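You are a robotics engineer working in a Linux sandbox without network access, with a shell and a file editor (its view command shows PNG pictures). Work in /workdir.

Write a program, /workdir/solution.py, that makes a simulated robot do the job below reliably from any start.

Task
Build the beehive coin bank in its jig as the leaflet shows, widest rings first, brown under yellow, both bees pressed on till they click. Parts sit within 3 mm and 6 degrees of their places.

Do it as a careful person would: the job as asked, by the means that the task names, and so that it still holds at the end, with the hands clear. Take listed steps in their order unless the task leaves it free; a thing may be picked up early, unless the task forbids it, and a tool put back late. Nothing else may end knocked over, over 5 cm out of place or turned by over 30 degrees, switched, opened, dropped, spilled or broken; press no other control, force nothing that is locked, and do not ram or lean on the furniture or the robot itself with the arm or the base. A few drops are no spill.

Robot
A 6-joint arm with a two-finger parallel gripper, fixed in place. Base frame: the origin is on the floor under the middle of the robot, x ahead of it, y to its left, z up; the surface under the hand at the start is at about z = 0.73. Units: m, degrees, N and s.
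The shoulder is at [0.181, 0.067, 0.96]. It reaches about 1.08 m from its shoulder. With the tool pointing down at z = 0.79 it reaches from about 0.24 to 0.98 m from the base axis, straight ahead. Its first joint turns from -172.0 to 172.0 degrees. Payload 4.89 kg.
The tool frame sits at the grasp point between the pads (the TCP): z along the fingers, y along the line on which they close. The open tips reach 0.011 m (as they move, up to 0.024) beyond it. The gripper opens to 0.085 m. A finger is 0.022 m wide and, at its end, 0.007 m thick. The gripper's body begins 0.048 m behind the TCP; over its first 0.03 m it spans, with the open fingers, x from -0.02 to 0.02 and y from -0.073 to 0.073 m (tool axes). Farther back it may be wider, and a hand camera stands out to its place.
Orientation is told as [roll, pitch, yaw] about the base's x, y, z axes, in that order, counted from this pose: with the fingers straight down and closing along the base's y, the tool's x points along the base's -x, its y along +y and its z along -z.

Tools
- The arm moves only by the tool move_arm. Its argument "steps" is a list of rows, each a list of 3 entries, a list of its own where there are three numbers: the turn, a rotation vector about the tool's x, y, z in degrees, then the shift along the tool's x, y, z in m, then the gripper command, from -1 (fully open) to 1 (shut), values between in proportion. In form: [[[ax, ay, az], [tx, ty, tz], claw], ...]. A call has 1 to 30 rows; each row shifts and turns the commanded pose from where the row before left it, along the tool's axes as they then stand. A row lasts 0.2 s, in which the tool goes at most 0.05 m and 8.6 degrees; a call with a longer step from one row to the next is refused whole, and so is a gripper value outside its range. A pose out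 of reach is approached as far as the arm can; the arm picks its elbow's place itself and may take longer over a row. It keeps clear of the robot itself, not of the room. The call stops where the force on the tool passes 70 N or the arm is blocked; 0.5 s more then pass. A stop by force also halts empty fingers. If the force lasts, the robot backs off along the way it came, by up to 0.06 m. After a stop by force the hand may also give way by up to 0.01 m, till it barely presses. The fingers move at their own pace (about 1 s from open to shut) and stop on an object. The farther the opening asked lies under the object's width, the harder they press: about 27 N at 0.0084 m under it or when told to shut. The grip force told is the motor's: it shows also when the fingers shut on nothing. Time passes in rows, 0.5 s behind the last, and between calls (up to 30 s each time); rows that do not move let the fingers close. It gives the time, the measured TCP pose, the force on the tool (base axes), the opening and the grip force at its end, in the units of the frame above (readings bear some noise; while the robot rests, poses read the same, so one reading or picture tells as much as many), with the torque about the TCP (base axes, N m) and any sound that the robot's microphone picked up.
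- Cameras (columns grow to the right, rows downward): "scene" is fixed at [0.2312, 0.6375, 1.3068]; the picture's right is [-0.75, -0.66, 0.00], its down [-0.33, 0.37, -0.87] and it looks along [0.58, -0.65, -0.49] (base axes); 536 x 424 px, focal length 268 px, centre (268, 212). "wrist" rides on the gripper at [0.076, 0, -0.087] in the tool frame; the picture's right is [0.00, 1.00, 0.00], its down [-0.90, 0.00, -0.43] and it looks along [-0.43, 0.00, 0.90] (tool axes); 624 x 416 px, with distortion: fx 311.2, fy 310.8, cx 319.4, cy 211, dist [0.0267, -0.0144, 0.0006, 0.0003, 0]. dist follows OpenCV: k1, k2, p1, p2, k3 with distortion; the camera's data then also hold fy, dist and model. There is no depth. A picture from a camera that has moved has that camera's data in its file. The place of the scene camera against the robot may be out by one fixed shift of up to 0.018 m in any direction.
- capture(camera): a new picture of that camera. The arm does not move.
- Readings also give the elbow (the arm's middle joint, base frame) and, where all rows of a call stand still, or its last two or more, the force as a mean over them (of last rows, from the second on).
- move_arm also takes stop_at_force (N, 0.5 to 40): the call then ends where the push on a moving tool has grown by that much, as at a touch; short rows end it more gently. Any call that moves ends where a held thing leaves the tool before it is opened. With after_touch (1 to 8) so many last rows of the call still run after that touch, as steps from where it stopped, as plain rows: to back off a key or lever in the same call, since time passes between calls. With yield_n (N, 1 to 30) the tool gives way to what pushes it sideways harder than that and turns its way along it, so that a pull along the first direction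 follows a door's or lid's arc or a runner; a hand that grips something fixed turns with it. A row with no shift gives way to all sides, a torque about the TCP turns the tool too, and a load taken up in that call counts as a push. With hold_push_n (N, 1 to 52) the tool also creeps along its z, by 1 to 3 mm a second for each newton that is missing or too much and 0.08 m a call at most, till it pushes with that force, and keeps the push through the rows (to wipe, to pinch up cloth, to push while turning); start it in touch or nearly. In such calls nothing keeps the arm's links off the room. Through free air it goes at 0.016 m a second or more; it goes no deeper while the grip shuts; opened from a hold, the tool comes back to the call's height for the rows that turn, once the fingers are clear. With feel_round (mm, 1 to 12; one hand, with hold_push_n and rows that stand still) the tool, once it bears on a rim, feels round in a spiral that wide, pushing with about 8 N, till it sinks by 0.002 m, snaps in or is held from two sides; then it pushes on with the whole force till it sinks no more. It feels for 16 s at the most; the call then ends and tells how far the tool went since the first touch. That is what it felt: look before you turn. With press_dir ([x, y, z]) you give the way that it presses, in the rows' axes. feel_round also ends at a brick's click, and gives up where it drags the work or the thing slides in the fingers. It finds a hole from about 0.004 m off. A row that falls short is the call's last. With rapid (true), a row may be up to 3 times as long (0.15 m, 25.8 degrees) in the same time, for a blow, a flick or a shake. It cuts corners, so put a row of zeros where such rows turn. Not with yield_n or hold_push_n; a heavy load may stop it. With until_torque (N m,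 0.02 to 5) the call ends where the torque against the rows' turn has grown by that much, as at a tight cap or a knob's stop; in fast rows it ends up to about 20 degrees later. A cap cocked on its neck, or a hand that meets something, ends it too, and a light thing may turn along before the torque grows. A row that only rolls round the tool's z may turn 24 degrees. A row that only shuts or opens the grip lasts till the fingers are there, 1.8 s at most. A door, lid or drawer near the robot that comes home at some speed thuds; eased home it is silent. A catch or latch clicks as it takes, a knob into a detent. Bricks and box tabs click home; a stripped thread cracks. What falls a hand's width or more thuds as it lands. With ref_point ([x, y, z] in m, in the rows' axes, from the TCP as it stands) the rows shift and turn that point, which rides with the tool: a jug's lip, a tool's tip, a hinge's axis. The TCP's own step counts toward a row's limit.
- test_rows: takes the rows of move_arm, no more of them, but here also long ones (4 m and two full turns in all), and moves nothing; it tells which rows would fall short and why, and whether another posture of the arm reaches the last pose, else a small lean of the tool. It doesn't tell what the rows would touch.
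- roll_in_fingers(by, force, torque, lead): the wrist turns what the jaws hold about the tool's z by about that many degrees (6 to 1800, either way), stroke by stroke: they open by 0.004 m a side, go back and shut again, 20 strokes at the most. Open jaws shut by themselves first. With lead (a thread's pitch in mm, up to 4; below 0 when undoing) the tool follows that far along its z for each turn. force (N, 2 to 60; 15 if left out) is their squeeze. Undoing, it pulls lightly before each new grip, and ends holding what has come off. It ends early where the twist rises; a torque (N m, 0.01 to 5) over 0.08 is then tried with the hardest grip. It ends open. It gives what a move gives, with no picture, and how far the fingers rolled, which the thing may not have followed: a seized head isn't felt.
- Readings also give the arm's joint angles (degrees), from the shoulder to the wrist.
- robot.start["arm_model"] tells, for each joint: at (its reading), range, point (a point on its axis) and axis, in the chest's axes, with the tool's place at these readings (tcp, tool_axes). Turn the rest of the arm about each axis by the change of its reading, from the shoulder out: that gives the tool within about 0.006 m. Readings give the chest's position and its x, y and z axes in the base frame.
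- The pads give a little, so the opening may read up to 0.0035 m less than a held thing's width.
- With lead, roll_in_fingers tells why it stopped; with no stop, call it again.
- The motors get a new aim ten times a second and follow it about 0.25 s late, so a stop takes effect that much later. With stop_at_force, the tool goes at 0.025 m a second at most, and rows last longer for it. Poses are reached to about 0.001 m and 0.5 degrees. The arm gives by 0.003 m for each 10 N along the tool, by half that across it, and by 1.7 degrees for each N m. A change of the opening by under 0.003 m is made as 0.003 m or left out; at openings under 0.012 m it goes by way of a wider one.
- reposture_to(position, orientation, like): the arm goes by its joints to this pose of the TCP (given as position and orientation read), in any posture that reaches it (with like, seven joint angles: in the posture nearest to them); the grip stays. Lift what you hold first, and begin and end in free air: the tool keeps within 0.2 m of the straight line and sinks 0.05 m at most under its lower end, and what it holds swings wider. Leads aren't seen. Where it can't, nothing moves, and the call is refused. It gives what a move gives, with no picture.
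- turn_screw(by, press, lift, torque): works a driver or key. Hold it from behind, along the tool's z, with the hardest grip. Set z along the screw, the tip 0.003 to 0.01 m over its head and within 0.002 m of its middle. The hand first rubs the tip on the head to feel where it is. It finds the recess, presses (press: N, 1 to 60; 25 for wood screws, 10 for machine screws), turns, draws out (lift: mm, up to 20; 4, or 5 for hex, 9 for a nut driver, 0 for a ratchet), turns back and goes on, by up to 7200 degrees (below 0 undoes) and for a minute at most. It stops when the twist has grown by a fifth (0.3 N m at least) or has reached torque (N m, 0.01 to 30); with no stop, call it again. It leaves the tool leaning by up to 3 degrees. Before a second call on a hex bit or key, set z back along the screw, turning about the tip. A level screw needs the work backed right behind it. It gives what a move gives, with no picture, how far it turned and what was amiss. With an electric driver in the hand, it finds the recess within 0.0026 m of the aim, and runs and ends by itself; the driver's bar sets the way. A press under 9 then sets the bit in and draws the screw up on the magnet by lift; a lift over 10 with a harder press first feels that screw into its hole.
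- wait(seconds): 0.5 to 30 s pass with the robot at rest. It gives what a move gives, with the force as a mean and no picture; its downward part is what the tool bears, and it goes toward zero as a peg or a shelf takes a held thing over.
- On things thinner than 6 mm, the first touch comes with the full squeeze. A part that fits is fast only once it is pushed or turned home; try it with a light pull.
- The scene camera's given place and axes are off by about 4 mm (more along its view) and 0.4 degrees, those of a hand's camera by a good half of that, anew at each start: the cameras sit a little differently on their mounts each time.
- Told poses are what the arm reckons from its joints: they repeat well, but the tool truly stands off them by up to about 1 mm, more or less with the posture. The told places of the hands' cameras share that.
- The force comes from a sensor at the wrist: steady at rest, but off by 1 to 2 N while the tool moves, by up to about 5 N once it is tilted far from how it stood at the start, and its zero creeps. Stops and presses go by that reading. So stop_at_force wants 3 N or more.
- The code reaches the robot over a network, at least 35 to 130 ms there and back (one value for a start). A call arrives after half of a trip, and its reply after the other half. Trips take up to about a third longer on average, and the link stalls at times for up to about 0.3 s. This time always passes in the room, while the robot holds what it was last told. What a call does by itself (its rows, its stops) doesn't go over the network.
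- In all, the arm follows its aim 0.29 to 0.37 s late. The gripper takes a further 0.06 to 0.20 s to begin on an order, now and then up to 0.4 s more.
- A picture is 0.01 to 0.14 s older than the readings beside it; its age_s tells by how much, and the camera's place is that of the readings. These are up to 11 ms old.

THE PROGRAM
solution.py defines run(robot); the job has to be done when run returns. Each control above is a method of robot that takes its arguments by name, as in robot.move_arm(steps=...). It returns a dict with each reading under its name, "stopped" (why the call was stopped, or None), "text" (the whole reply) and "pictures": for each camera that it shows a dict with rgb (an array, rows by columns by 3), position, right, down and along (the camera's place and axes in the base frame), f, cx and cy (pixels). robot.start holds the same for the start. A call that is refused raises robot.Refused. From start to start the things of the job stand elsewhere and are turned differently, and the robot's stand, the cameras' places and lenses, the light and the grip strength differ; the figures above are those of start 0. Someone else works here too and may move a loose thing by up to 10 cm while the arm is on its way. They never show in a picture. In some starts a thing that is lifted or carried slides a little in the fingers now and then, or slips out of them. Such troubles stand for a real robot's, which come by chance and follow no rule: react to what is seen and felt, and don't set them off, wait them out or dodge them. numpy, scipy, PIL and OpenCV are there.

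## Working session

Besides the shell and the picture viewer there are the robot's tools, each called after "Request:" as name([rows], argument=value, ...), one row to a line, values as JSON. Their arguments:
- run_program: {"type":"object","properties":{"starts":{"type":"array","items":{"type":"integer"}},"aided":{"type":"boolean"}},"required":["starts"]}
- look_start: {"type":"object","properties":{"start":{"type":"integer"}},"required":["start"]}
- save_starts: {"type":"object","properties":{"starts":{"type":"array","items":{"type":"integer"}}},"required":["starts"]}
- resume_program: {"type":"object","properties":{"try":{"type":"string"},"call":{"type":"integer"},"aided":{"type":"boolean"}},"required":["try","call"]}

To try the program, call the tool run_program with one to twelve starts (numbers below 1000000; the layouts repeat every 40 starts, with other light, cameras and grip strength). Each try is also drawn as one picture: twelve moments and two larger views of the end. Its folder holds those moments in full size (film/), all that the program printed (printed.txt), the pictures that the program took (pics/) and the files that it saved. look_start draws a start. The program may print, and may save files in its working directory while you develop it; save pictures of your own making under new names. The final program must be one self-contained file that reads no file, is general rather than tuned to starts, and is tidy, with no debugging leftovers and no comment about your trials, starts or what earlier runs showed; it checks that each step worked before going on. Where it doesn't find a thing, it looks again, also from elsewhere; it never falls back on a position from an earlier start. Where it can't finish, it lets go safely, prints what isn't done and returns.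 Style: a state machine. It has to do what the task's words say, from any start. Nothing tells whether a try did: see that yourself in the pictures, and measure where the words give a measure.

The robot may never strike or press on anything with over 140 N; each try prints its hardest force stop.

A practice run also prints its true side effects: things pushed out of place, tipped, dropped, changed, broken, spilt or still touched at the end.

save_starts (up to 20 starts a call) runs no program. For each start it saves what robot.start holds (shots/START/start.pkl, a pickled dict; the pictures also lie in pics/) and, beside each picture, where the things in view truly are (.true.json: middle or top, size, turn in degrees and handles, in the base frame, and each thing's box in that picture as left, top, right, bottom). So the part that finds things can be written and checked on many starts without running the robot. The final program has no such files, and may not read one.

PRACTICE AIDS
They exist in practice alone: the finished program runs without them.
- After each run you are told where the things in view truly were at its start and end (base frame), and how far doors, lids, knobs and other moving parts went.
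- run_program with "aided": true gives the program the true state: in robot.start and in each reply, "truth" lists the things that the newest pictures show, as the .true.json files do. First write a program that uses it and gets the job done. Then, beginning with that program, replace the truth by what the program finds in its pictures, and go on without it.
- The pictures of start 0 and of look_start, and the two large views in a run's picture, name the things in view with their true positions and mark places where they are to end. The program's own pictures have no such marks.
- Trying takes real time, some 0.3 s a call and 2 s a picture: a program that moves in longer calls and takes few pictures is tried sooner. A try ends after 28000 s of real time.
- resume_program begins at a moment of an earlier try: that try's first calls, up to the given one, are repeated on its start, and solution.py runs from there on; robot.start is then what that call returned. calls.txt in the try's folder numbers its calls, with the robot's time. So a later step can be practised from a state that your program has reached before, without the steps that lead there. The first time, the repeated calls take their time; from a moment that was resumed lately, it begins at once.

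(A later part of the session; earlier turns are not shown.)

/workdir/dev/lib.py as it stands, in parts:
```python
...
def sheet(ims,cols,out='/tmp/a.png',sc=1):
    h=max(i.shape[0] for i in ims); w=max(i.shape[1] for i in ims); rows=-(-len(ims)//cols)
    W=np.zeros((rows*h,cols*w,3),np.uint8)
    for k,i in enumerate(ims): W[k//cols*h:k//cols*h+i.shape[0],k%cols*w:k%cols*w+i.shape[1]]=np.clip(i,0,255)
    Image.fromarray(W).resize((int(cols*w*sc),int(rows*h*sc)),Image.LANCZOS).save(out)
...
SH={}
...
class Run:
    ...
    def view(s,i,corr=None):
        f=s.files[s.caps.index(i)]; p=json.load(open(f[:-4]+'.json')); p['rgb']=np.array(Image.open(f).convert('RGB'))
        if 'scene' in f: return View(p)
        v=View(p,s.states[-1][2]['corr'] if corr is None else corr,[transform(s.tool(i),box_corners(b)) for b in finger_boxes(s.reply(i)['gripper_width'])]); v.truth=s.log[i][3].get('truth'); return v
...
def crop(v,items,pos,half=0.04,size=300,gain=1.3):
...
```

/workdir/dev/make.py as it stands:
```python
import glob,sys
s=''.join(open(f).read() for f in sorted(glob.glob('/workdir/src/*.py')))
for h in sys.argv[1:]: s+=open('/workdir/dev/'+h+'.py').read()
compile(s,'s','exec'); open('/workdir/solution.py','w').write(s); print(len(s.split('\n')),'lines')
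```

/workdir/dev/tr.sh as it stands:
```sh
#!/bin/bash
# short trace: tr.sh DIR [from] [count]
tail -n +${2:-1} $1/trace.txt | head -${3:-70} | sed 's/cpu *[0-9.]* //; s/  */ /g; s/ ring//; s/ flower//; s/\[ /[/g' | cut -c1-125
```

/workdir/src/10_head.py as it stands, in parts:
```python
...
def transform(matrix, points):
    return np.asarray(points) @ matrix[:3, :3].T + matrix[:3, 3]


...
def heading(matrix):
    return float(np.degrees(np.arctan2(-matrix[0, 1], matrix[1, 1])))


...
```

Request:
resume_program(try="runs/035_start7", call=282, aided=true)

```text
start 7: the program ran to its end; ended at 754 s after 80 calls; force stops 0; side effects: none; picture: runs/037_start7/film.png
truly, at the start (base frame, m): widest brown ring middle [0.785, -0.333, 0.756], turned -90.0 degrees; widest yellow ring middle [0.785, 0.233, 0.756], turned -90.0 degrees; wide brown ring middle [0.848, 0.122, 0.756], turned -90.0 degrees; wide yellow ring middle [0.848, -0.222, 0.756], turned -90.0 degrees; narrow brown ring middle [0.7, -0.222, 0.756], turned -90.0 degrees; narrow yellow ring middle [0.7, 0.122, 0.756], turned -90.0 degrees; narrowest brown ring middle [0.64, 0.233, 0.756], turned -90.0 degrees; narrowest yellow ring middle [0.64, -0.333, 0.756], turned -90.0 degrees; slotted hive roof middle [0.622, -0.05, 0.756], turned -90.0 degrees; pink card flower middle [0.855, -0.095, 0.776], turned -90.0 degrees; blue card flower middle [0.855, -0.005, 0.776], turned -90.0 degrees; bee cap middle [0.622, 0.032, 0.763], turned -90.0 degrees; bee cap middle [0.622, -0.132, 0.763], turned -90.0 degrees; hive plinth middle [0.74, -0.05, 0.82], turned -90.0 degrees
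truly, at the end (base frame, m): widest brown ring middle [0.741, -0.051, 0.774], turned -90.0 degrees; widest yellow ring middle [0.741, -0.051, 0.786], turned -90.0 degrees; wide brown ring middle [0.741, -0.05, 0.798], turned -90.0 degrees; wide yellow ring middle [0.74, -0.051, 0.81], turned -90.0 degrees; narrow brown ring middle [0.741, -0.05, 0.822], turned -90.0 degrees; narrow yellow ring middle [0.741, -0.05, 0.834], turned -90.0 degrees; narrowest brown ring middle [0.741, -0.05, 0.846], turned -90.0 degrees; narrowest yellow ring middle [0.74, -0.05, 0.858], turned -90.0 degrees; slotted hive roof middle [0.741, -0.05, 0.87], turned -90.0 degrees; pink card flower middle [0.704, 0.018, 0.782], turned -90.0 degrees; blue card flower middle [0.704, -0.119, 0.782], turned -30.0 degrees; bee cap middle [0.741, -0.028, 0.891], turned -87.0 degrees; hive plinth middle [0.741, -0.05, 0.82], turned -90.0 degrees; beehive board middle [0.74, -0.05, 0.747], turned -90.0 degrees; beehive leaflet middle [1.013, -0.041, 0.863], turned -88.0 degrees
blue flower sea fin gra car lay sea fin gra car lay sea fin gra car ali ins ver nex
last: fin gra str ver None []
```

Request:
resume_program(try="runs/035_start14", call=278, aided=true)

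```text
start 14: the program ran to its end; ended at 582 s after 16 calls; force stops 0; side effects: none; picture: runs/038_start14/film.png
truly, at the start (base frame, m): widest brown ring middle [0.735, -0.283, 0.756], turned -90.0 degrees; widest yellow ring middle [0.735, 0.283, 0.756], turned -90.0 degrees; wide brown ring middle [0.798, 0.172, 0.756], turned -90.0 degrees; wide yellow ring middle [0.798, -0.172, 0.756], turned -90.0 degrees; narrow brown ring middle [0.65, -0.172, 0.756], turned -90.0 degrees; narrow yellow ring middle [0.65, 0.172, 0.756], turned -90.0 degrees; narrowest brown ring middle [0.59, 0.283, 0.756], turned -90.0 degrees; narrowest yellow ring middle [0.59, -0.283, 0.756], turned -90.0 degrees; slotted hive roof middle [0.572, 0.0, 0.756], turned -90.0 degrees; pink card flower middle [0.805, -0.045, 0.776], turned -90.0 degrees; blue card flower middle [0.805, 0.045, 0.776], turned -90.0 degrees; bee cap middle [0.572, 0.082, 0.763], turned -90.0 degrees; bee cap middle [0.572, -0.082, 0.763], turned -90.0 degrees; hive plinth middle [0.69, 0.0, 0.82], turned -90.0 degrees; beehive board middle [0.69, 0.0, 0.747], turned -90.0 degrees
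truly, at the end (base frame, m): widest brown ring middle [0.691, 0.0, 0.774], turned -90.0 degrees; widest yellow ring middle [0.691, -0.001, 0.786], turned -90.0 degrees; wide brown ring middle [0.691, 0.0, 0.798], turned -90.0 degrees; wide yellow ring middle [0.691, 0.0, 0.81], turned -90.0 degrees; narrow brown ring middle [0.691, -0.001, 0.822], turned -90.0 degrees; narrow yellow ring middle [0.69, 0.0, 0.834], turned -90.0 degrees; narrowest brown ring middle [0.69, -0.001, 0.846], turned -90.0 degrees; narrowest yellow ring middle [0.69, 0.0, 0.858], turned -90.0 degrees; slotted hive roof middle [0.691, 0.0, 0.87], turned -90.0 degrees; pink card flower middle [0.654, 0.068, 0.782], turned 90.0 degrees; blue card flower middle [0.805, 0.045, 0.776], turned -90.0 degrees; bee cap middle [0.69, 0.022, 0.891], turned -88.0 degrees; bee cap middle [0.69, -0.022, 0.891], turned -90.0 degrees; hive plinth middle [0.69, 0.0, 0.82], turned -90.0 degrees; beehive board middle [0.69, 0.0, 0.747], turned -90.0 degrees; beehive leaflet middle [0.972, -0.005, 0.863], turned -90.0 degrees
pink flower ver nex
last: fin gra str ver None ['blue flower']
```

```bash
cd /workdir && dev/tr.sh runs/036_start10 1 14; dev/tr.sh runs/037_start7 1 18; cat > /tmp/t1.py <<'EOF'
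exec(open('/workdir/dev/lib.py').read())
for d in ('036_start10','037_start7'):
    R=Run('/workdir/runs/'+d)
    print([(r['gripper_width'],r['finger_force']) for n,tag,kw,r in R.log if tag[:4] in('gras','carr') and n=='move_arm' and r['finger_force']>0.4])
EOF
python3 /tmp/t1.py
```

```text
 7 856.4 search:blue w85.1 f0.0 err [-2.8 -0.8 1.2] yaw -2.6 tilt 122.4/125 
 10 893.4 find:blue w20.5 f0.1 err [-2. 0.4 1.2] yaw -0.4 tilt 122.4/125 
 14 899.4 grasp:blue w7.2 f1.3 held [12.1 -0. 16.9] 
 15 905.1 carry:blue w7.2 f1.6 held [12.1 -0. 16.9] 
 20 912.1 lay_down:blue w17.9 f0.1 
 27 925.1 search:blue w85.1 f0.0 err [-0.2 0.4 -0.8] yaw 13.9 tilt 75.0/74 
 30 947.4 find:blue w46.4 f0.0 err [-0.2 0. -0.8] yaw 12.0 tilt 75.0/74 
 34 953.3 grasp:blue w29.6 f0.3 held [19.6 0. 59.7] 
 35 959.7 carry:blue w29.6 f0.9 held [19.6 0. 59.7] 
 36 959.7 align:blue w29.6 f0.9 held [19.5 -0. 59.5] err [-0.7 0.4 -0.8] yaw -24.1 tilt 0.2/1 
 43 967.9 insert:blue w40.3 f0.1 
 45 970.3 verify:blue w40.3 f0.1 
 45 970.3 next_part:blue w40.3 f0.1 
 48 973.3 find:blue w34.6 f0.1 err [-1.1 0.1 -0.8] yaw -0.8 tilt 0.0/0 
 7 566.5 search:blue w85.3 f0.0 err [1.5 -0.7 1. ] yaw -4.4 tilt 75.0/74 
 10 599.8 find:blue w20.0 f0.2 err [1.1 -1.7 1. ] yaw -4.2 tilt 75.0/74 
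 14 605.2 grasp:blue w8.1 f0.1 held [-14.2 0. 20.2] 
 16 611.1 carry:blue w8.1 f0.4 held [-14.2 0. 20.2] 
 21 617.6 lay_down:blue w17.7 f0.1 
 28 632.4 search:blue w85.3 f0.1 err [0.4 -1.2 1. ] yaw 2.3 tilt 75.0/74 
 31 655.4 find:blue w46.4 f0.0 err [0.4 -1.1 1. ] yaw 2.2 tilt 75.0/74 
 35 660.9 grasp:blue w29.6 f0.1 held [-44.3 0. 24.7] 
 36 667.6 carry:blue w29.6 f0.1 held [-44.3 0. 24.7] 
 41 674.1 lay_down:blue w40.3 f0.0 
 48 688.0 search:blue w85.3 f0.0 err [0.7 0.1 1. ] yaw -4.5 tilt 75.0/74 
 51 714.5 find:blue w46.1 f0.1 err [0.9 0.2 1. ] yaw -4.7 tilt 75.0/74 
 55 720.1 grasp:blue w29.6 f0.8 held [19.6 0. 58.7] 
 56 725.9 carry:blue w29.3 f0.6 held [19.6 0. 58.7] 
 57 725.9 align:blue w29.3 f0.6 held [19.8 0. 59. ] err [0.6 0.2 0.4] yaw -6.9 tilt 0.1/1 
 64 733.9 insert:blue w40.3 f0.1 
 66 736.2 verify:blue w40.3 f0.2 
 66 736.2 next_part:blue w40.3 f0.2 
[(0.0072, 1.3), (0.0072, 1.6), (0.0296, 0.9), (0.0262, 0.9), (0.0258, 1.4)]
[(0.0296, 0.8), (0.0293, 0.6), (0.0281, 9.4), (0.0264, 1.7)]
```

```bash
cd /workdir; rm -rf src_v5; cp -r src src_v5; python3 dev/make.py hook
```

```text
1512 lines
```

Request:
run_program(starts=[52,53,54,55,56,57,58,59,60,61,62,63])

```text
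start 52: the program ran to its end; ended at 382 s after 233 calls; force stops 0; side effects: none; picture: runs/039_start52/film.png
truly, at the start (base frame, m): widest brown ring middle [0.785, -0.233, 0.756], turned -90.0 degrees; widest yellow ring middle [0.785, 0.333, 0.756], turned -90.0 degrees; wide brown ring middle [0.848, 0.222, 0.756], turned -90.0 degrees; wide yellow ring middle [0.848, -0.122, 0.756], turned -90.0 degrees; narrow brown ring middle [0.7, -0.122, 0.756], turned -90.0 degrees; narrow yellow ring middle [0.7, 0.222, 0.756], turned -90.0 degrees; narrowest brown ring middle [0.64, 0.333, 0.756], turned -90.0 degrees; narrowest yellow ring middle [0.64, -0.233, 0.756], turned -90.0 degrees; slotted hive roof middle [0.622, 0.05, 0.756], turned -90.0 degrees; pink card flower middle [0.855, 0.005, 0.776], turned -90.0 degrees; blue card flower middle [0.855, 0.095, 0.776], turned -90.0 degrees; bee cap middle [0.622, 0.132, 0.763], turned -90.0 degrees; bee cap middle [0.622, -0.032, 0.763], turned -90.0 degrees
truly, at the end (base frame, m): widest brown ring middle [0.74, 0.049, 0.774], turned -90.0 degrees; widest yellow ring middle [0.74, 0.049, 0.786], turned -90.0 degrees; wide brown ring middle [0.74, 0.049, 0.798], turned -90.0 degrees; wide yellow ring middle [0.74, 0.049, 0.81], turned -90.0 degrees; narrow brown ring middle [0.74, 0.049, 0.822], turned -90.0 degrees; narrow yellow ring middle [0.74, 0.049, 0.834], turned -90.0 degrees; narrowest brown ring middle [0.74, 0.05, 0.846], turned -90.0 degrees; narrowest yellow ring middle [0.74, 0.05, 0.858], turned -90.0 degrees; slotted hive roof middle [0.74, 0.05, 0.87], turned -90.0 degrees; pink card flower middle [0.703, 0.118, 0.782], turned -90.0 degrees; blue card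 flower middle [0.704, -0.018, 0.782], turned -90.0 degrees; bee cap middle [0.74, 0.072, 0.891], turned -90.0 degrees; bee cap middle [0.74, 0.028, 0.891], turned -90.0 degrees; hive plinth middle [0.74, 0.05, 0.82], turned -90.0 degrees; beehive board middle [0.74, 0.05, 0.747], turned -90.0 degrees
last: ins fin None []

start 53: the program ran to its end; ended at 382 s after 234 calls; force stops 0; side effects: none; picture: runs/039_start53/film.png
truly, at the start (base frame, m): widest brown ring middle [0.735, -0.233, 0.756], turned -90.0 degrees; widest yellow ring middle [0.735, 0.333, 0.756], turned -90.0 degrees; wide brown ring middle [0.798, 0.222, 0.756], turned -90.0 degrees; wide yellow ring middle [0.798, -0.122, 0.756], turned -90.0 degrees; narrow brown ring middle [0.65, -0.122, 0.756], turned -90.0 degrees; narrow yellow ring middle [0.65, 0.222, 0.756], turned -90.0 degrees; narrowest brown ring middle [0.59, 0.333, 0.756], turned -90.0 degrees; narrowest yellow ring middle [0.59, -0.233, 0.756], turned -90.0 degrees; slotted hive roof middle [0.572, 0.05, 0.756], turned -90.0 degrees; pink card flower middle [0.805, 0.005, 0.776], turned -90.0 degrees; blue card flower middle [0.805, 0.095, 0.776], turned -90.0 degrees; bee cap middle [0.572, 0.132, 0.763], turned -90.0 degrees; bee cap middle [0.572, -0.032, 0.763], turned -90.0 degrees; hive plinth middle [0.69, 0.05, 0.82], turned -90.0 degrees; beehive board middle [0.69, 0.05, 0.747], turned -90.0 degrees
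truly, at the end (base frame, m): widest brown ring middle [0.69, 0.049, 0.774], turned -90.0 degrees; widest yellow ring middle [0.69, 0.05, 0.786], turned -90.0 degrees; wide brown ring middle [0.69, 0.05, 0.798], turned -90.0 degrees; wide yellow ring middle [0.69, 0.05, 0.81], turned -90.0 degrees; narrow brown ring middle [0.691, 0.049, 0.822], turned -90.0 degrees; narrow yellow ring middle [0.69, 0.05, 0.834], turned -90.0 degrees; narrowest brown ring middle [0.69, 0.049, 0.846], turned -90.0 degrees; narrowest yellow ring middle [0.69, 0.05, 0.858], turned -90.0 degrees; slotted hive roof middle [0.691, 0.05, 0.87], turned -90.0 degrees; pink card flower middle [0.655, 0.118, 0.782], turned -90.0 degrees; blue card flower middle [0.654, -0.018, 0.782], turned -90.0 degrees; bee cap middle [0.69, 0.072, 0.891], turned -90.0 degrees; bee cap middle [0.69, 0.028, 0.891], turned -90.0 degrees; hive plinth middle [0.69, 0.05, 0.82], turned -90.0 degrees; beehive board middle [0.69, 0.05, 0.747], turned -90.0 degrees
last: ins fin None []

start 54: the program ran to its end; ended at 454 s after 252 calls; force stops 0; side effects: none; picture: runs/039_start54/film.png
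truly, at the start (base frame, m): widest brown ring middle [0.735, -0.283, 0.756], turned -90.0 degrees; widest yellow ring middle [0.735, 0.283, 0.756], turned -90.0 degrees; wide brown ring middle [0.798, 0.172, 0.756], turned -90.0 degrees; wide yellow ring middle [0.798, -0.172, 0.756], turned -90.0 degrees; narrow brown ring middle [0.65, -0.172, 0.756], turned -90.0 degrees; narrow yellow ring middle [0.65, 0.172, 0.756], turned -90.0 degrees; narrowest brown ring middle [0.59, 0.283, 0.756], turned -90.0 degrees; narrowest yellow ring middle [0.59, -0.283, 0.756], turned -90.0 degrees; slotted hive roof middle [0.572, 0.0, 0.756], turned -90.0 degrees; pink card flower middle [0.805, -0.045, 0.776], turned -90.0 degrees; blue card flower middle [0.805, 0.045, 0.776], turned -90.0 degrees; bee cap middle [0.572, 0.082, 0.763], turned -90.0 degrees; bee cap middle [0.572, -0.082, 0.763], turned -90.0 degrees; hive plinth middle [0.69, 0.0, 0.82], turned -90.0 degrees; beehive board middle [0.69, 0.0, 0.747], turned -90.0 degrees
truly, at the end (base frame, m): widest brown ring middle [0.691, -0.001, 0.774], turned -90.0 degrees; widest yellow ring middle [0.691, 0.0, 0.786], turned -90.0 degrees; wide brown ring middle [0.691, -0.001, 0.798], turned -90.0 degrees; wide yellow ring middle [0.691, 0.0, 0.81], turned -90.0 degrees; narrow brown ring middle [0.69, -0.001, 0.822], turned -90.0 degrees; narrow yellow ring middle [0.69, 0.0, 0.834], turned -90.0 degrees; narrowest brown ring middle [0.69, 0.0, 0.846], turned -90.0 degrees; narrowest yellow ring middle [0.69, -0.001, 0.858], turned -90.0 degrees; slotted hive roof middle [0.691, 0.0, 0.87], turned -90.0 degrees; pink card flower middle [0.655, 0.068, 0.782], turned -90.0 degrees; blue card flower middle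 [0.653, -0.068, 0.782], turned -90.0 degrees; bee cap middle [0.69, 0.022, 0.891], turned -90.0 degrees; bee cap middle [0.69, -0.022, 0.891], turned -90.0 degrees; hive plinth middle [0.69, 0.0, 0.82], turned -90.0 degrees; beehive board middle [0.69, 0.0, 0.747], turned -90.0 degrees
right bee fin gra fin fin gra car ali ins ver nex
last: ins fin None []

start 55: the program ran to its end; ended at 411 s after 242 calls; force stops 0; side effects: none; picture: runs/039_start55/film.png
truly, at the start (base frame, m): widest brown ring middle [0.735, -0.233, 0.756], turned -90.0 degrees; widest yellow ring middle [0.735, 0.333, 0.756], turned -90.0 degrees; wide brown ring middle [0.798, 0.222, 0.756], turned -90.0 degrees; wide yellow ring middle [0.798, -0.122, 0.756], turned -90.0 degrees; narrow brown ring middle [0.65, -0.122, 0.756], turned -90.0 degrees; narrow yellow ring middle [0.65, 0.222, 0.756], turned -90.0 degrees; narrowest brown ring middle [0.59, 0.333, 0.756], turned -90.0 degrees; narrowest yellow ring middle [0.59, -0.233, 0.756], turned -90.0 degrees; slotted hive roof middle [0.572, 0.05, 0.756], turned -90.0 degrees; pink card flower middle [0.805, 0.005, 0.776], turned -90.0 degrees; blue card flower middle [0.805, 0.095, 0.776], turned -90.0 degrees; bee cap middle [0.572, 0.132, 0.763], turned -90.0 degrees; bee cap middle [0.572, -0.032, 0.763], turned -90.0 degrees; hive plinth middle [0.69, 0.05, 0.82], turned -90.0 degrees; beehive board middle [0.69, 0.05, 0.747], turned -90.0 degrees; beehive leaflet middle [0.961, 0.039, 0.863], turned -90.0 degrees
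truly, at the end (base frame, m): widest brown ring middle [0.69, 0.049, 0.774], turned -90.0 degrees; widest yellow ring middle [0.69, 0.05, 0.786], turned -90.0 degrees; wide brown ring middle [0.69, 0.051, 0.798], turned -90.0 degrees; wide yellow ring middle [0.69, 0.049, 0.81], turned -90.0 degrees; narrow brown ring middle [0.69, 0.05, 0.822], turned -90.0 degrees; narrow yellow ring middle [0.69, 0.049, 0.834], turned -90.0 degrees; narrowest brown ring middle [0.69, 0.049, 0.846], turned -90.0 degrees; narrowest yellow ring middle [0.69, 0.05, 0.858], turned -90.0 degrees; slotted hive roof middle [0.69, 0.05, 0.87], turned -90.0 degrees; pink card flower middle [0.654, 0.118, 0.782], turned -90.0 degrees; blue card flower middle [0.654, -0.019, 0.782], turned -90.0 degrees; bee cap middle [0.69, 0.072, 0.891], turned -91.0 degrees; bee cap middle [0.69, 0.028, 0.891], turned -90.0 degrees; hive plinth middle [0.69, 0.05, 0.82], turned -90.0 degrees; beehive board middle [0.69, 0.05, 0.747], turned -90.0 degrees
wide brown ring fin gra fin fin gra car ali ins ver nex
last: ins fin None []

start 56: the program ran to its end; ended at 404 s after 240 calls; force stops 0; side effects: none; picture: runs/039_start56/film.png
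truly, at the start (base frame, m): widest brown ring middle [0.885, -0.233, 0.756], turned -90.0 degrees; widest yellow ring middle [0.885, 0.333, 0.756], turned -90.0 degrees; wide brown ring middle [0.948, 0.222, 0.756], turned -90.0 degrees; wide yellow ring middle [0.948, -0.122, 0.756], turned -90.0 degrees; narrow brown ring middle [0.8, -0.122, 0.756], turned -90.0 degrees; narrow yellow ring middle [0.8, 0.222, 0.756], turned -90.0 degrees; narrowest brown ring middle [0.74, 0.333, 0.756], turned -90.0 degrees; narrowest yellow ring middle [0.74, -0.233, 0.756], turned -90.0 degrees; slotted hive roof middle [0.722, 0.05, 0.756], turned -90.0 degrees; pink card flower middle [0.955, 0.005, 0.776], turned -90.0 degrees; blue card flower middle [0.955, 0.095, 0.776], turned -90.0 degrees; bee cap middle [0.722, 0.132, 0.763], turned -90.0 degrees
truly, at the end (base frame, m): widest brown ring middle [0.84, 0.05, 0.774], turned -90.0 degrees; widest yellow ring middle [0.84, 0.05, 0.786], turned -90.0 degrees; wide brown ring middle [0.84, 0.051, 0.798], turned -90.0 degrees; wide yellow ring middle [0.84, 0.05, 0.81], turned -90.0 degrees; narrow brown ring middle [0.84, 0.051, 0.822], turned -90.0 degrees; narrow yellow ring middle [0.84, 0.05, 0.834], turned -90.0 degrees; narrowest brown ring middle [0.84, 0.05, 0.846], turned -90.0 degrees; narrowest yellow ring middle [0.84, 0.051, 0.858], turned -90.0 degrees; slotted hive roof middle [0.841, 0.051, 0.87], turned -90.0 degrees; pink card flower middle [0.803, 0.118, 0.782], turned -90.0 degrees; blue card flower middle [0.804, -0.018, 0.782], turned -90.0 degrees; bee cap middle [0.84, 0.072, 0.891], turned -90.0 degrees; bee cap middle [0.84, 0.028, 0.891], turned -90.0 degrees; hive plinth middle [0.84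, 0.05, 0.82], turned -90.0 degrees; beehive board middle [0.84, 0.05, 0.747], turned -90.0 degrees
wide brown ring fin fin fin gra car ali ins ver nex
last: ins fin None []

start 57: the program ran to its end; ended at 399 s after 234 calls; force stops 0; side effects: none; picture: runs/039_start57/film.png
truly, at the start (base frame, m): widest brown ring middle [0.785, -0.233, 0.756], turned -90.0 degrees; widest yellow ring middle [0.785, 0.333, 0.756], turned -90.0 degrees; wide brown ring middle [0.848, 0.222, 0.756], turned -90.0 degrees; wide yellow ring middle [0.848, -0.122, 0.756], turned -90.0 degrees; narrow brown ring middle [0.7, -0.122, 0.756], turned -90.0 degrees; narrow yellow ring middle [0.7, 0.222, 0.756], turned -90.0 degrees; narrowest brown ring middle [0.64, 0.333, 0.756], turned -90.0 degrees; narrowest yellow ring middle [0.64, -0.233, 0.756], turned -90.0 degrees; slotted hive roof middle [0.622, 0.05, 0.756], turned -90.0 degrees; pink card flower middle [0.855, 0.005, 0.776], turned -90.0 degrees; blue card flower middle [0.855, 0.095, 0.776], turned -90.0 degrees; bee cap middle [0.622, 0.132, 0.763], turned -90.0 degrees; bee cap middle [0.622, -0.032, 0.763], turned -90.0 degrees
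truly, at the end (base frame, m): widest brown ring middle [0.74, 0.049, 0.774], turned -90.0 degrees; widest yellow ring middle [0.741, 0.05, 0.786], turned -90.0 degrees; wide brown ring middle [0.741, 0.049, 0.798], turned -90.0 degrees; wide yellow ring middle [0.74, 0.049, 0.81], turned -90.0 degrees; narrow brown ring middle [0.741, 0.049, 0.822], turned -90.0 degrees; narrow yellow ring middle [0.74, 0.049, 0.834], turned -90.0 degrees; narrowest brown ring middle [0.74, 0.05, 0.846], turned -90.0 degrees; narrowest yellow ring middle [0.741, 0.049, 0.858], turned -90.0 degrees; slotted hive roof middle [0.741, 0.05, 0.87], turned -90.0 degrees; pink card flower middle [0.705, 0.117, 0.782], turned -90.0 degrees; blue card flower middle [0.705, -0.019, 0.782], turned -90.0 degrees; bee cap middle [0.74, 0.072, 0.891], turned -90.0 degrees; bee cap middle [0.74, 0.028, 0.891], turned -90.0 degrees; hive plinth middle [0.74, 0.05, 0.82], turned -90.0 degrees; beehive board middle [0.74, 0.05, 0.747], turned -90.0 degrees
pink flower fin gra car ali ins rec ver nex
last: ins fin None []

start 58: the program ran to its end; ended at 411 s after 242 calls; force stops 0; side effects: none; picture: runs/039_start58/film.png
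truly, at the start (base frame, m): widest brown ring middle [0.835, -0.283, 0.756], turned -90.0 degrees; widest yellow ring middle [0.835, 0.283, 0.756], turned -90.0 degrees; wide brown ring middle [0.898, 0.172, 0.756], turned -90.0 degrees; wide yellow ring middle [0.898, -0.172, 0.756], turned -90.0 degrees; narrow brown ring middle [0.75, -0.172, 0.756], turned -90.0 degrees; narrow yellow ring middle [0.75, 0.172, 0.756], turned -90.0 degrees; narrowest brown ring middle [0.69, 0.283, 0.756], turned -90.0 degrees; narrowest yellow ring middle [0.69, -0.283, 0.756], turned -90.0 degrees; slotted hive roof middle [0.672, 0.0, 0.756], turned -90.0 degrees; pink card flower middle [0.905, -0.045, 0.776], turned -90.0 degrees; blue card flower middle [0.905, 0.045, 0.776], turned -90.0 degrees; bee cap middle [0.672, 0.082, 0.763], turned -90.0 degrees; bee cap middle [0.672, -0.082, 0.763], turned -90.0 degrees; hive plinth middle [0.79, 0.0, 0.82], turned -90.0 degrees; beehive board middle [0.79, 0.0, 0.747], turned -90.0 degrees
truly, at the end (base frame, m): widest brown ring middle [0.79, -0.001, 0.774], turned -90.0 degrees; widest yellow ring middle [0.791, -0.001, 0.786], turned -90.0 degrees; wide brown ring middle [0.791, -0.001, 0.798], turned -90.0 degrees; wide yellow ring middle [0.791, -0.001, 0.81], turned -90.0 degrees; narrow brown ring middle [0.791, -0.001, 0.822], turned -90.0 degrees; narrow yellow ring middle [0.791, 0.0, 0.834], turned -90.0 degrees; narrowest brown ring middle [0.79, 0.0, 0.846], turned -90.0 degrees; narrowest yellow ring middle [0.791, 0.0, 0.858], turned -90.0 degrees; slotted hive roof middle [0.791, 0.0, 0.87], turned -90.0 degrees; pink card flower middle [0.754, 0.068, 0.782], turned -90.0 degrees; blue card flower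 middle [0.755, -0.068, 0.782], turned -90.0 degrees; bee cap middle [0.79, 0.022, 0.891], turned -90.0 degrees; bee cap middle [0.791, -0.022, 0.891], turned -90.0 degrees; hive plinth middle [0.791, 0.0, 0.82], turned -90.0 degrees; beehive board middle [0.79, 0.0, 0.747], turned -90.0 degrees
wide brown ring fin gra fin fin gra car ali ins ver nex
last: ins fin None []

start 59: the program ran to its end; ended at 477 s after 274 calls; force stops 0; side effects: none; picture: runs/039_start59/film.png
truly, at the start (base frame, m): widest brown ring middle [0.835, -0.283, 0.756], turned -90.0 degrees; widest yellow ring middle [0.835, 0.283, 0.756], turned -90.0 degrees; wide brown ring middle [0.898, 0.172, 0.756], turned -90.0 degrees; wide yellow ring middle [0.898, -0.172, 0.756], turned -90.0 degrees; narrow brown ring middle [0.75, -0.172, 0.756], turned -90.0 degrees; narrow yellow ring middle [0.75, 0.172, 0.756], turned -90.0 degrees; narrowest brown ring middle [0.69, 0.283, 0.756], turned -90.0 degrees; narrowest yellow ring middle [0.69, -0.283, 0.756], turned -90.0 degrees; slotted hive roof middle [0.672, 0.0, 0.756], turned -90.0 degrees; pink card flower middle [0.905, -0.045, 0.776], turned -90.0 degrees; blue card flower middle [0.905, 0.045, 0.776], turned -90.0 degrees; bee cap middle [0.672, 0.082, 0.763], turned -90.0 degrees; bee cap middle [0.672, -0.082, 0.763], turned -90.0 degrees
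truly, at the end (base frame, m): widest brown ring middle [0.791, 0.0, 0.774], turned -90.0 degrees; widest yellow ring middle [0.79, 0.001, 0.786], turned -90.0 degrees; wide brown ring middle [0.79, 0.0, 0.798], turned -90.0 degrees; wide yellow ring middle [0.791, 0.001, 0.81], turned -90.0 degrees; narrow brown ring middle [0.79, 0.0, 0.822], turned -90.0 degrees; narrow yellow ring middle [0.79, -0.001, 0.834], turned -90.0 degrees; narrowest brown ring middle [0.79, 0.0, 0.846], turned -90.0 degrees; narrowest yellow ring middle [0.791, 0.0, 0.858], turned -90.0 degrees; slotted hive roof middle [0.791, 0.0, 0.87], turned -90.0 degrees; pink card flower middle [0.754, 0.068, 0.782], turned -90.0 degrees; blue card flower middle [0.755, -0.069, 0.782], turned -90.0 degrees; bee cap middle [0.79, 0.022, 0.891], turned -90.0 degrees; bee cap middle [0.79, -0.022, 0.891], turned -90.0 degrees; hive plinth middle [0.79, 0.0, 0.82], turned -90.0 degrees; beehive board middle [0.79, 0.0, 0.747], turned -90.0 degrees
narrowest yellow ring fin gra car rec sea fin gra car ali ins ver nex
roof fin fin gra car rec sea fin gra car ali ins ver nex
last: ins fin None []

start 60: the program ran to its end; ended at 384 s after 243 calls; force stops 0; side effects: none; picture: runs/039_start60/film.png
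truly, at the start (base frame, m): widest brown ring middle [0.785, -0.333, 0.756], turned -90.0 degrees; widest yellow ring middle [0.785, 0.233, 0.756], turned -90.0 degrees; wide brown ring middle [0.848, 0.122, 0.756], turned -90.0 degrees; wide yellow ring middle [0.848, -0.222, 0.756], turned -90.0 degrees; narrow brown ring middle [0.7, -0.222, 0.756], turned -90.0 degrees; narrow yellow ring middle [0.7, 0.122, 0.756], turned -90.0 degrees; narrowest brown ring middle [0.64, 0.233, 0.756], turned -90.0 degrees; narrowest yellow ring middle [0.64, -0.333, 0.756], turned -90.0 degrees; slotted hive roof middle [0.622, -0.05, 0.756], turned -90.0 degrees; pink card flower middle [0.855, -0.095, 0.776], turned -90.0 degrees; blue card flower middle [0.855, -0.005, 0.776], turned -90.0 degrees; bee cap middle [0.622, 0.032, 0.763], turned -90.0 degrees; bee cap middle [0.622, -0.132, 0.763], turned -90.0 degrees
truly, at the end (base frame, m): widest brown ring middle [0.741, -0.049, 0.774], turned -91.0 degrees; widest yellow ring middle [0.741, -0.049, 0.786], turned -90.0 degrees; wide brown ring middle [0.741, -0.049, 0.798], turned -90.0 degrees; wide yellow ring middle [0.741, -0.05, 0.81], turned -90.0 degrees; narrow brown ring middle [0.741, -0.049, 0.822], turned -90.0 degrees; narrow yellow ring middle [0.741, -0.05, 0.834], turned -90.0 degrees; narrowest brown ring middle [0.74, -0.05, 0.846], turned -90.0 degrees; narrowest yellow ring middle [0.74, -0.05, 0.858], turned -90.0 degrees; slotted hive roof middle [0.741, -0.049, 0.87], turned -90.0 degrees; pink card flower middle [0.704, 0.019, 0.782], turned -90.0 degrees; blue card flower middle [0.705, -0.117, 0.782], turned -90.0 degrees; bee cap middle [0.74, -0.028, 0.891], turned -90.0 degrees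; bee cap middle [0.74, -0.072, 0.891], turned -90.0 degrees; hive plinth middle [0.74, -0.05, 0.82], turned -90.0 degrees; beehive board middle [0.74, -0.05, 0.747], turned -90.0 degrees
widest yellow ring fin gra fin fin gra car ali ins ver nex
last: ins fin None []

start 61: the program ran to its end; ended at 494 s after 288 calls; force stops 0; side effects: none; picture: runs/039_start61/film.png
truly, at the start (base frame, m): widest brown ring middle [0.785, -0.233, 0.756], turned -90.0 degrees; widest yellow ring middle [0.785, 0.333, 0.756], turned -90.0 degrees; wide brown ring middle [0.848, 0.222, 0.756], turned -90.0 degrees; wide yellow ring middle [0.848, -0.122, 0.756], turned -90.0 degrees; narrow brown ring middle [0.7, -0.122, 0.756], turned -90.0 degrees; narrow yellow ring middle [0.7, 0.222, 0.756], turned -90.0 degrees; narrowest brown ring middle [0.64, 0.333, 0.756], turned -90.0 degrees; narrowest yellow ring middle [0.64, -0.233, 0.756], turned -90.0 degrees; slotted hive roof middle [0.622, 0.05, 0.756], turned -90.0 degrees; pink card flower middle [0.855, 0.005, 0.776], turned -90.0 degrees; blue card flower middle [0.855, 0.095, 0.776], turned -90.0 degrees; bee cap middle [0.622, 0.132, 0.763], turned -90.0 degrees; bee cap middle [0.622, -0.032, 0.763], turned -90.0 degrees; hive plinth middle [0.74, 0.05, 0.82], turned -90.0 degrees; beehive board middle [0.74, 0.05, 0.747], turned -90.0 degrees
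truly, at the end (base frame, m): widest brown ring middle [0.74, 0.049, 0.774], turned -90.0 degrees; widest yellow ring middle [0.741, 0.049, 0.786], turned -90.0 degrees; wide brown ring middle [0.74, 0.05, 0.798], turned -90.0 degrees; wide yellow ring middle [0.741, 0.049, 0.81], turned -90.0 degrees; narrow brown ring middle [0.741, 0.049, 0.822], turned -90.0 degrees; narrow yellow ring middle [0.741, 0.05, 0.834], turned -90.0 degrees; narrowest brown ring middle [0.74, 0.049, 0.846], turned -90.0 degrees; narrowest yellow ring middle [0.741, 0.049, 0.858], turned -90.0 degrees; slotted hive roof middle [0.74, 0.05, 0.87], turned -90.0 degrees; pink card flower middle [0.704, 0.118, 0.782], turned -90.0 degrees; blue card flower middle [0.704, -0.019, 0.782], turned -90.0 degrees; bee cap middle [0.74, 0.072, 0.891], turned -90.0 degrees; bee cap middle [0.74, 0.028, 0.891], turned -90.0 degrees; hive plinth middle [0.74, 0.05, 0.82], turned -90.0 degrees; beehive board middle [0.74, 0.05, 0.747], turned -90.0 degrees
wide brown ring fin gra fin fin gra car rec sea fin gra car ali ins ver nex
pink flower fin gra str ver nex
pink flower fin gra str ver nex
last: ins fin None []

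start 62: the program ran to its end; ended at 451 s after 274 calls; force stops 0; side effects: none; picture: runs/039_start62/film.png
truly, at the start (base frame, m): widest brown ring middle [0.785, -0.233, 0.756], turned -90.0 degrees; widest yellow ring middle [0.785, 0.333, 0.756], turned -90.0 degrees; wide brown ring middle [0.848, 0.222, 0.756], turned -90.0 degrees; wide yellow ring middle [0.848, -0.122, 0.756], turned -90.0 degrees; narrow brown ring middle [0.7, -0.122, 0.756], turned -90.0 degrees; narrow yellow ring middle [0.7, 0.222, 0.756], turned -90.0 degrees; narrowest brown ring middle [0.64, 0.333, 0.756], turned -90.0 degrees; narrowest yellow ring middle [0.64, -0.233, 0.756], turned -90.0 degrees; slotted hive roof middle [0.622, 0.05, 0.756], turned -90.0 degrees; pink card flower middle [0.855, 0.005, 0.776], turned -90.0 degrees; blue card flower middle [0.855, 0.095, 0.776], turned -90.0 degrees; bee cap middle [0.622, 0.132, 0.763], turned -90.0 degrees; bee cap middle [0.622, -0.032, 0.763], turned -90.0 degrees
truly, at the end (base frame, m): widest brown ring middle [0.74, 0.049, 0.774], turned -90.0 degrees; widest yellow ring middle [0.741, 0.049, 0.786], turned -90.0 degrees; wide brown ring middle [0.74, 0.051, 0.798], turned -90.0 degrees; wide yellow ring middle [0.741, 0.049, 0.81], turned -90.0 degrees; narrow brown ring middle [0.741, 0.049, 0.822], turned -90.0 degrees; narrow yellow ring middle [0.74, 0.05, 0.834], turned -90.0 degrees; narrowest brown ring middle [0.741, 0.05, 0.846], turned -90.0 degrees; narrowest yellow ring middle [0.741, 0.049, 0.858], turned -90.0 degrees; slotted hive roof middle [0.741, 0.05, 0.87], turned -90.0 degrees; pink card flower middle [0.705, 0.117, 0.782], turned -91.0 degrees; blue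 card flower middle [0.705, -0.018, 0.782], turned -90.0 degrees; bee cap middle [0.74, 0.072, 0.891], turned -91.0 degrees; bee cap middle [0.74, 0.028, 0.891], turned -91.0 degrees; hive plinth middle [0.74, 0.05, 0.82], turned -90.0 degrees; beehive board middle [0.74, 0.05, 0.747], turned -90.0 degrees
pink flower fin gra str ver nex
pink flower fin gra str ver nex
pink flower fin gra str ver nex
last: ins fin None []

start 63: the program ran to its end; ended at 393 s after 234 calls; force stops 0; side effects: none; picture: runs/039_start63/film.png
truly, at the start (base frame, m): widest brown ring middle [0.835, -0.283, 0.756], turned -90.0 degrees; widest yellow ring middle [0.835, 0.283, 0.756], turned -90.0 degrees; wide brown ring middle [0.898, 0.172, 0.756], turned -90.0 degrees; wide yellow ring middle [0.898, -0.172, 0.756], turned -90.0 degrees; narrow brown ring middle [0.75, -0.172, 0.756], turned -90.0 degrees; narrow yellow ring middle [0.75, 0.172, 0.756], turned -90.0 degrees; narrowest brown ring middle [0.69, 0.283, 0.756], turned -90.0 degrees; narrowest yellow ring middle [0.69, -0.283, 0.756], turned -90.0 degrees; slotted hive roof middle [0.672, 0.0, 0.756], turned -90.0 degrees; pink card flower middle [0.905, -0.045, 0.776], turned -90.0 degrees; blue card flower middle [0.905, 0.045, 0.776], turned -90.0 degrees; bee cap middle [0.672, 0.082, 0.763], turned -90.0 degrees; bee cap middle [0.672, -0.082, 0.763], turned -90.0 degrees
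truly, at the end (base frame, m): widest brown ring middle [0.79, -0.001, 0.774], turned -90.0 degrees; widest yellow ring middle [0.79, 0.0, 0.786], turned -90.0 degrees; wide brown ring middle [0.791, 0.0, 0.798], turned -90.0 degrees; wide yellow ring middle [0.79, -0.001, 0.81], turned -90.0 degrees; narrow brown ring middle [0.79, -0.001, 0.822], turned -91.0 degrees; narrow yellow ring middle [0.79, -0.001, 0.834], turned -90.0 degrees; narrowest brown ring middle [0.79, -0.001, 0.846], turned -90.0 degrees; narrowest yellow ring middle [0.791, -0.001, 0.858], turned -90.0 degrees; slotted hive roof middle [0.79, -0.001, 0.87], turned -90.0 degrees; pink card flower middle [0.754, 0.068, 0.782], turned -90.0 degrees; blue card flower middle [0.754, -0.068, 0.782], turned -90.0 degrees; bee cap middle [0.79, 0.022, 0.891], turned -90.0 degrees; bee cap middle [0.79, -0.022, 0.891], turned -90.0 degrees; hive plinth middle [0.79, 0.0, 0.82], turned -90.0 degrees; beehive board middle [0.79, 0.0, 0.747], turned -90.0 degrees
last: ins fin None []
```

```bash
cd /workdir; cat > /tmp/t1.py <<'EOF'
exec(open('/workdir/dev/lib.py').read())
ims=[]
for d in ('039_start57','039_start61','039_start62'):
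    R=Run('/workdir/runs/'+d); sh=SH['pink card flower']
    S=[(k,n,i,st) for k,(n,i,st) in enumerate(R.states[:-1]) if st['part']=='pink flower']
    seat=transform(R.states[-1][2]['site'],[-0.036,0.068,0.006]); row=[]
    for k,n,i,st in S[3:]:
        j=R.states[k+1][1]; P=R.states[k+1][2]['parts'][11][0]
        if n in('verify','find'): print(d[-2:],n,(P[:3,3]-seat)*1000,round(heading(P)))
        for c in range(i,j):
            nm,tag,kw,r=R.log[c]
            if nm!='capture' and (n in('insert','recover') or n=='straighten' and c==i or n=='grasp' and c==j-1): print('      ',n[:3],(np.array(r['position'])-seat)*1000,r['orientation'][2],r['wrist_force'],r['gripper_width'],r['finger_force'],(r['stopped'] or '')[:46][16:])
            if nm=='capture' and n in('align','insert','recover','verify'): row.append(crop(R.view(c),[],seat+[0,0,0.035],0.04,250))
    ims+=(row+[np.zeros((250,250,3))]*6)[:6]
sheet(ims,6)
EOF
python3 /tmp/t1.py
```

```text
       ins [ 0.77  0.23 79.44] 90.0 [0.6, 0.6, 0.3] 0.0264 1.3 
       ins [ 0.47 -1.17 64.24] 90.5 [0.7, 0.3, -0.2] 0.0264 1.3 
       rec [ 0.47 -1.07 64.44] 90.5 [0.6, 0.3, -0.3] 0.0372 0.0 
       rec [ 0.47 -1.07 72.54] 90.5 [0.5, 0.2, -0.8] 0.0372 0.1 
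       rec [  0.47  -0.77 107.94] 90.5 [0.7, -0.2, 0.0] 0.0372 0.0 
57 verify [ 0.95 -0.95  0.  ] 1
       ins [ 0.37 -0.42 80.64] 89.9 [0.0, 0.7, 0.4] 0.0265 0.8 
       ins [ 0.87 -0.32 66.44] 89.9 [0.2, 0.7, 0.7] 0.0265 1.4 
       ins [ 0.47 -0.12 60.04] 89.9 [0.0, 1.2, 0.4] 0.0265 1.4 : the force on the tool change
       ins [ 0.47 -0.12 60.14] 89.9 [0.1, 1.1, 0.4] 0.0372 0.0 
       ins [ 0.17  0.08 69.14] 89.9 [0.0, -0.3, 0.2] 0.0372 0.0 
       ins [  0.17   0.28 103.94] 89.9 [0.1, -0.3, 0.3] 0.0372 0.1 
61 verify [ 0.36 -0.03  0.  ] -6
61 find [ 0.62 -0.3   0.  ] -6
       gra [ 0.87 -0.12 64.34] -36.2 [0.3, 0.0, 3.1] 0.0265 1.4 
       str [ 0.67 -0.32 64.54] -35.8 [0.7, 0.0, 0.3] 0.0265 1.5 : the force on the tool change
61 verify [ 0.21 -0.18  0.  ] -6
61 find [ 0.31 -0.12  0.  ] -6
       gra [ 0.57 -0.42 64.64] -35.8 [0.3, 0.7, 2.6] 0.0267 1.6 
       str [ 0.67  0.08 64.74] -30.1 [0.3, -0.3, 0.4] 0.0267 1.7 
61 verify [0.46 0.02 0.  ] 0
       ins [ 0.46  0.49 80.44] 89.9 [-0.7, 0.6, 0.1] 0.0263 1.8 
       ins [ 0.56 -0.71 65.14] 89.4 [-0.6, 0.1, -0.4] 0.0263 1.2 
       ins [ 0.06 -0.31 59.14] 89.4 [-0.3, -0.2, 0.0] 0.0263 1.5 : the force on the tool change
       ins [ 0.16 -0.31 59.94] 89.4 [0.3, 0.2, 0.0] 0.0374 0.0 
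       ins [ 0.26 -0.21 67.64] 89.4 [-0.4, 0.0, 0.0] 0.0374 0.0 
       ins [  0.26  -0.11 102.94] 89.4 [-0.1, 0.1, -0.4] 0.0374 0.0 
62 verify [ 5.27 -0.77  0.  ] -2
62 find [ 4.81 -0.51  0.  ] 0
       gra [ 3.56 -0.71 63.54] -29.8 [-0.3, -0.2, 0.1] 0.0259 1.1 
       str [ 0.36 -0.01 63.54] -30.3 [-0.3, 0.1, 0.3] 0.0259 0.9 
62 verify [ 1.68 -2.14  0.  ] -3
62 find [ 2.08 -1.46  0.  ] -4
       gra [ 1.76 -1.31 64.54] -34.2 [-0.4, -0.3, 2.5] 0.0263 1.0 
       str [ 0.56 -0.11 64.04] -30.7 [0.0, 0.2, 1.2] 0.0263 0.7 
62 verify [-3.12  1.4   0.  ] 0
62 find [-3.18  2.18  0.  ] 0
       gra [-1.74  1.49 59.84] 90.1 [-0.2, 0.1, 0.6] 0.0259 1.5 
       str [ 0.16 -0.41 59.74] 89.6 [-1.0, 0.7, -0.1] 0.0255 1.4 
62 verify [ 1.   -0.87  0.  ] -2
```

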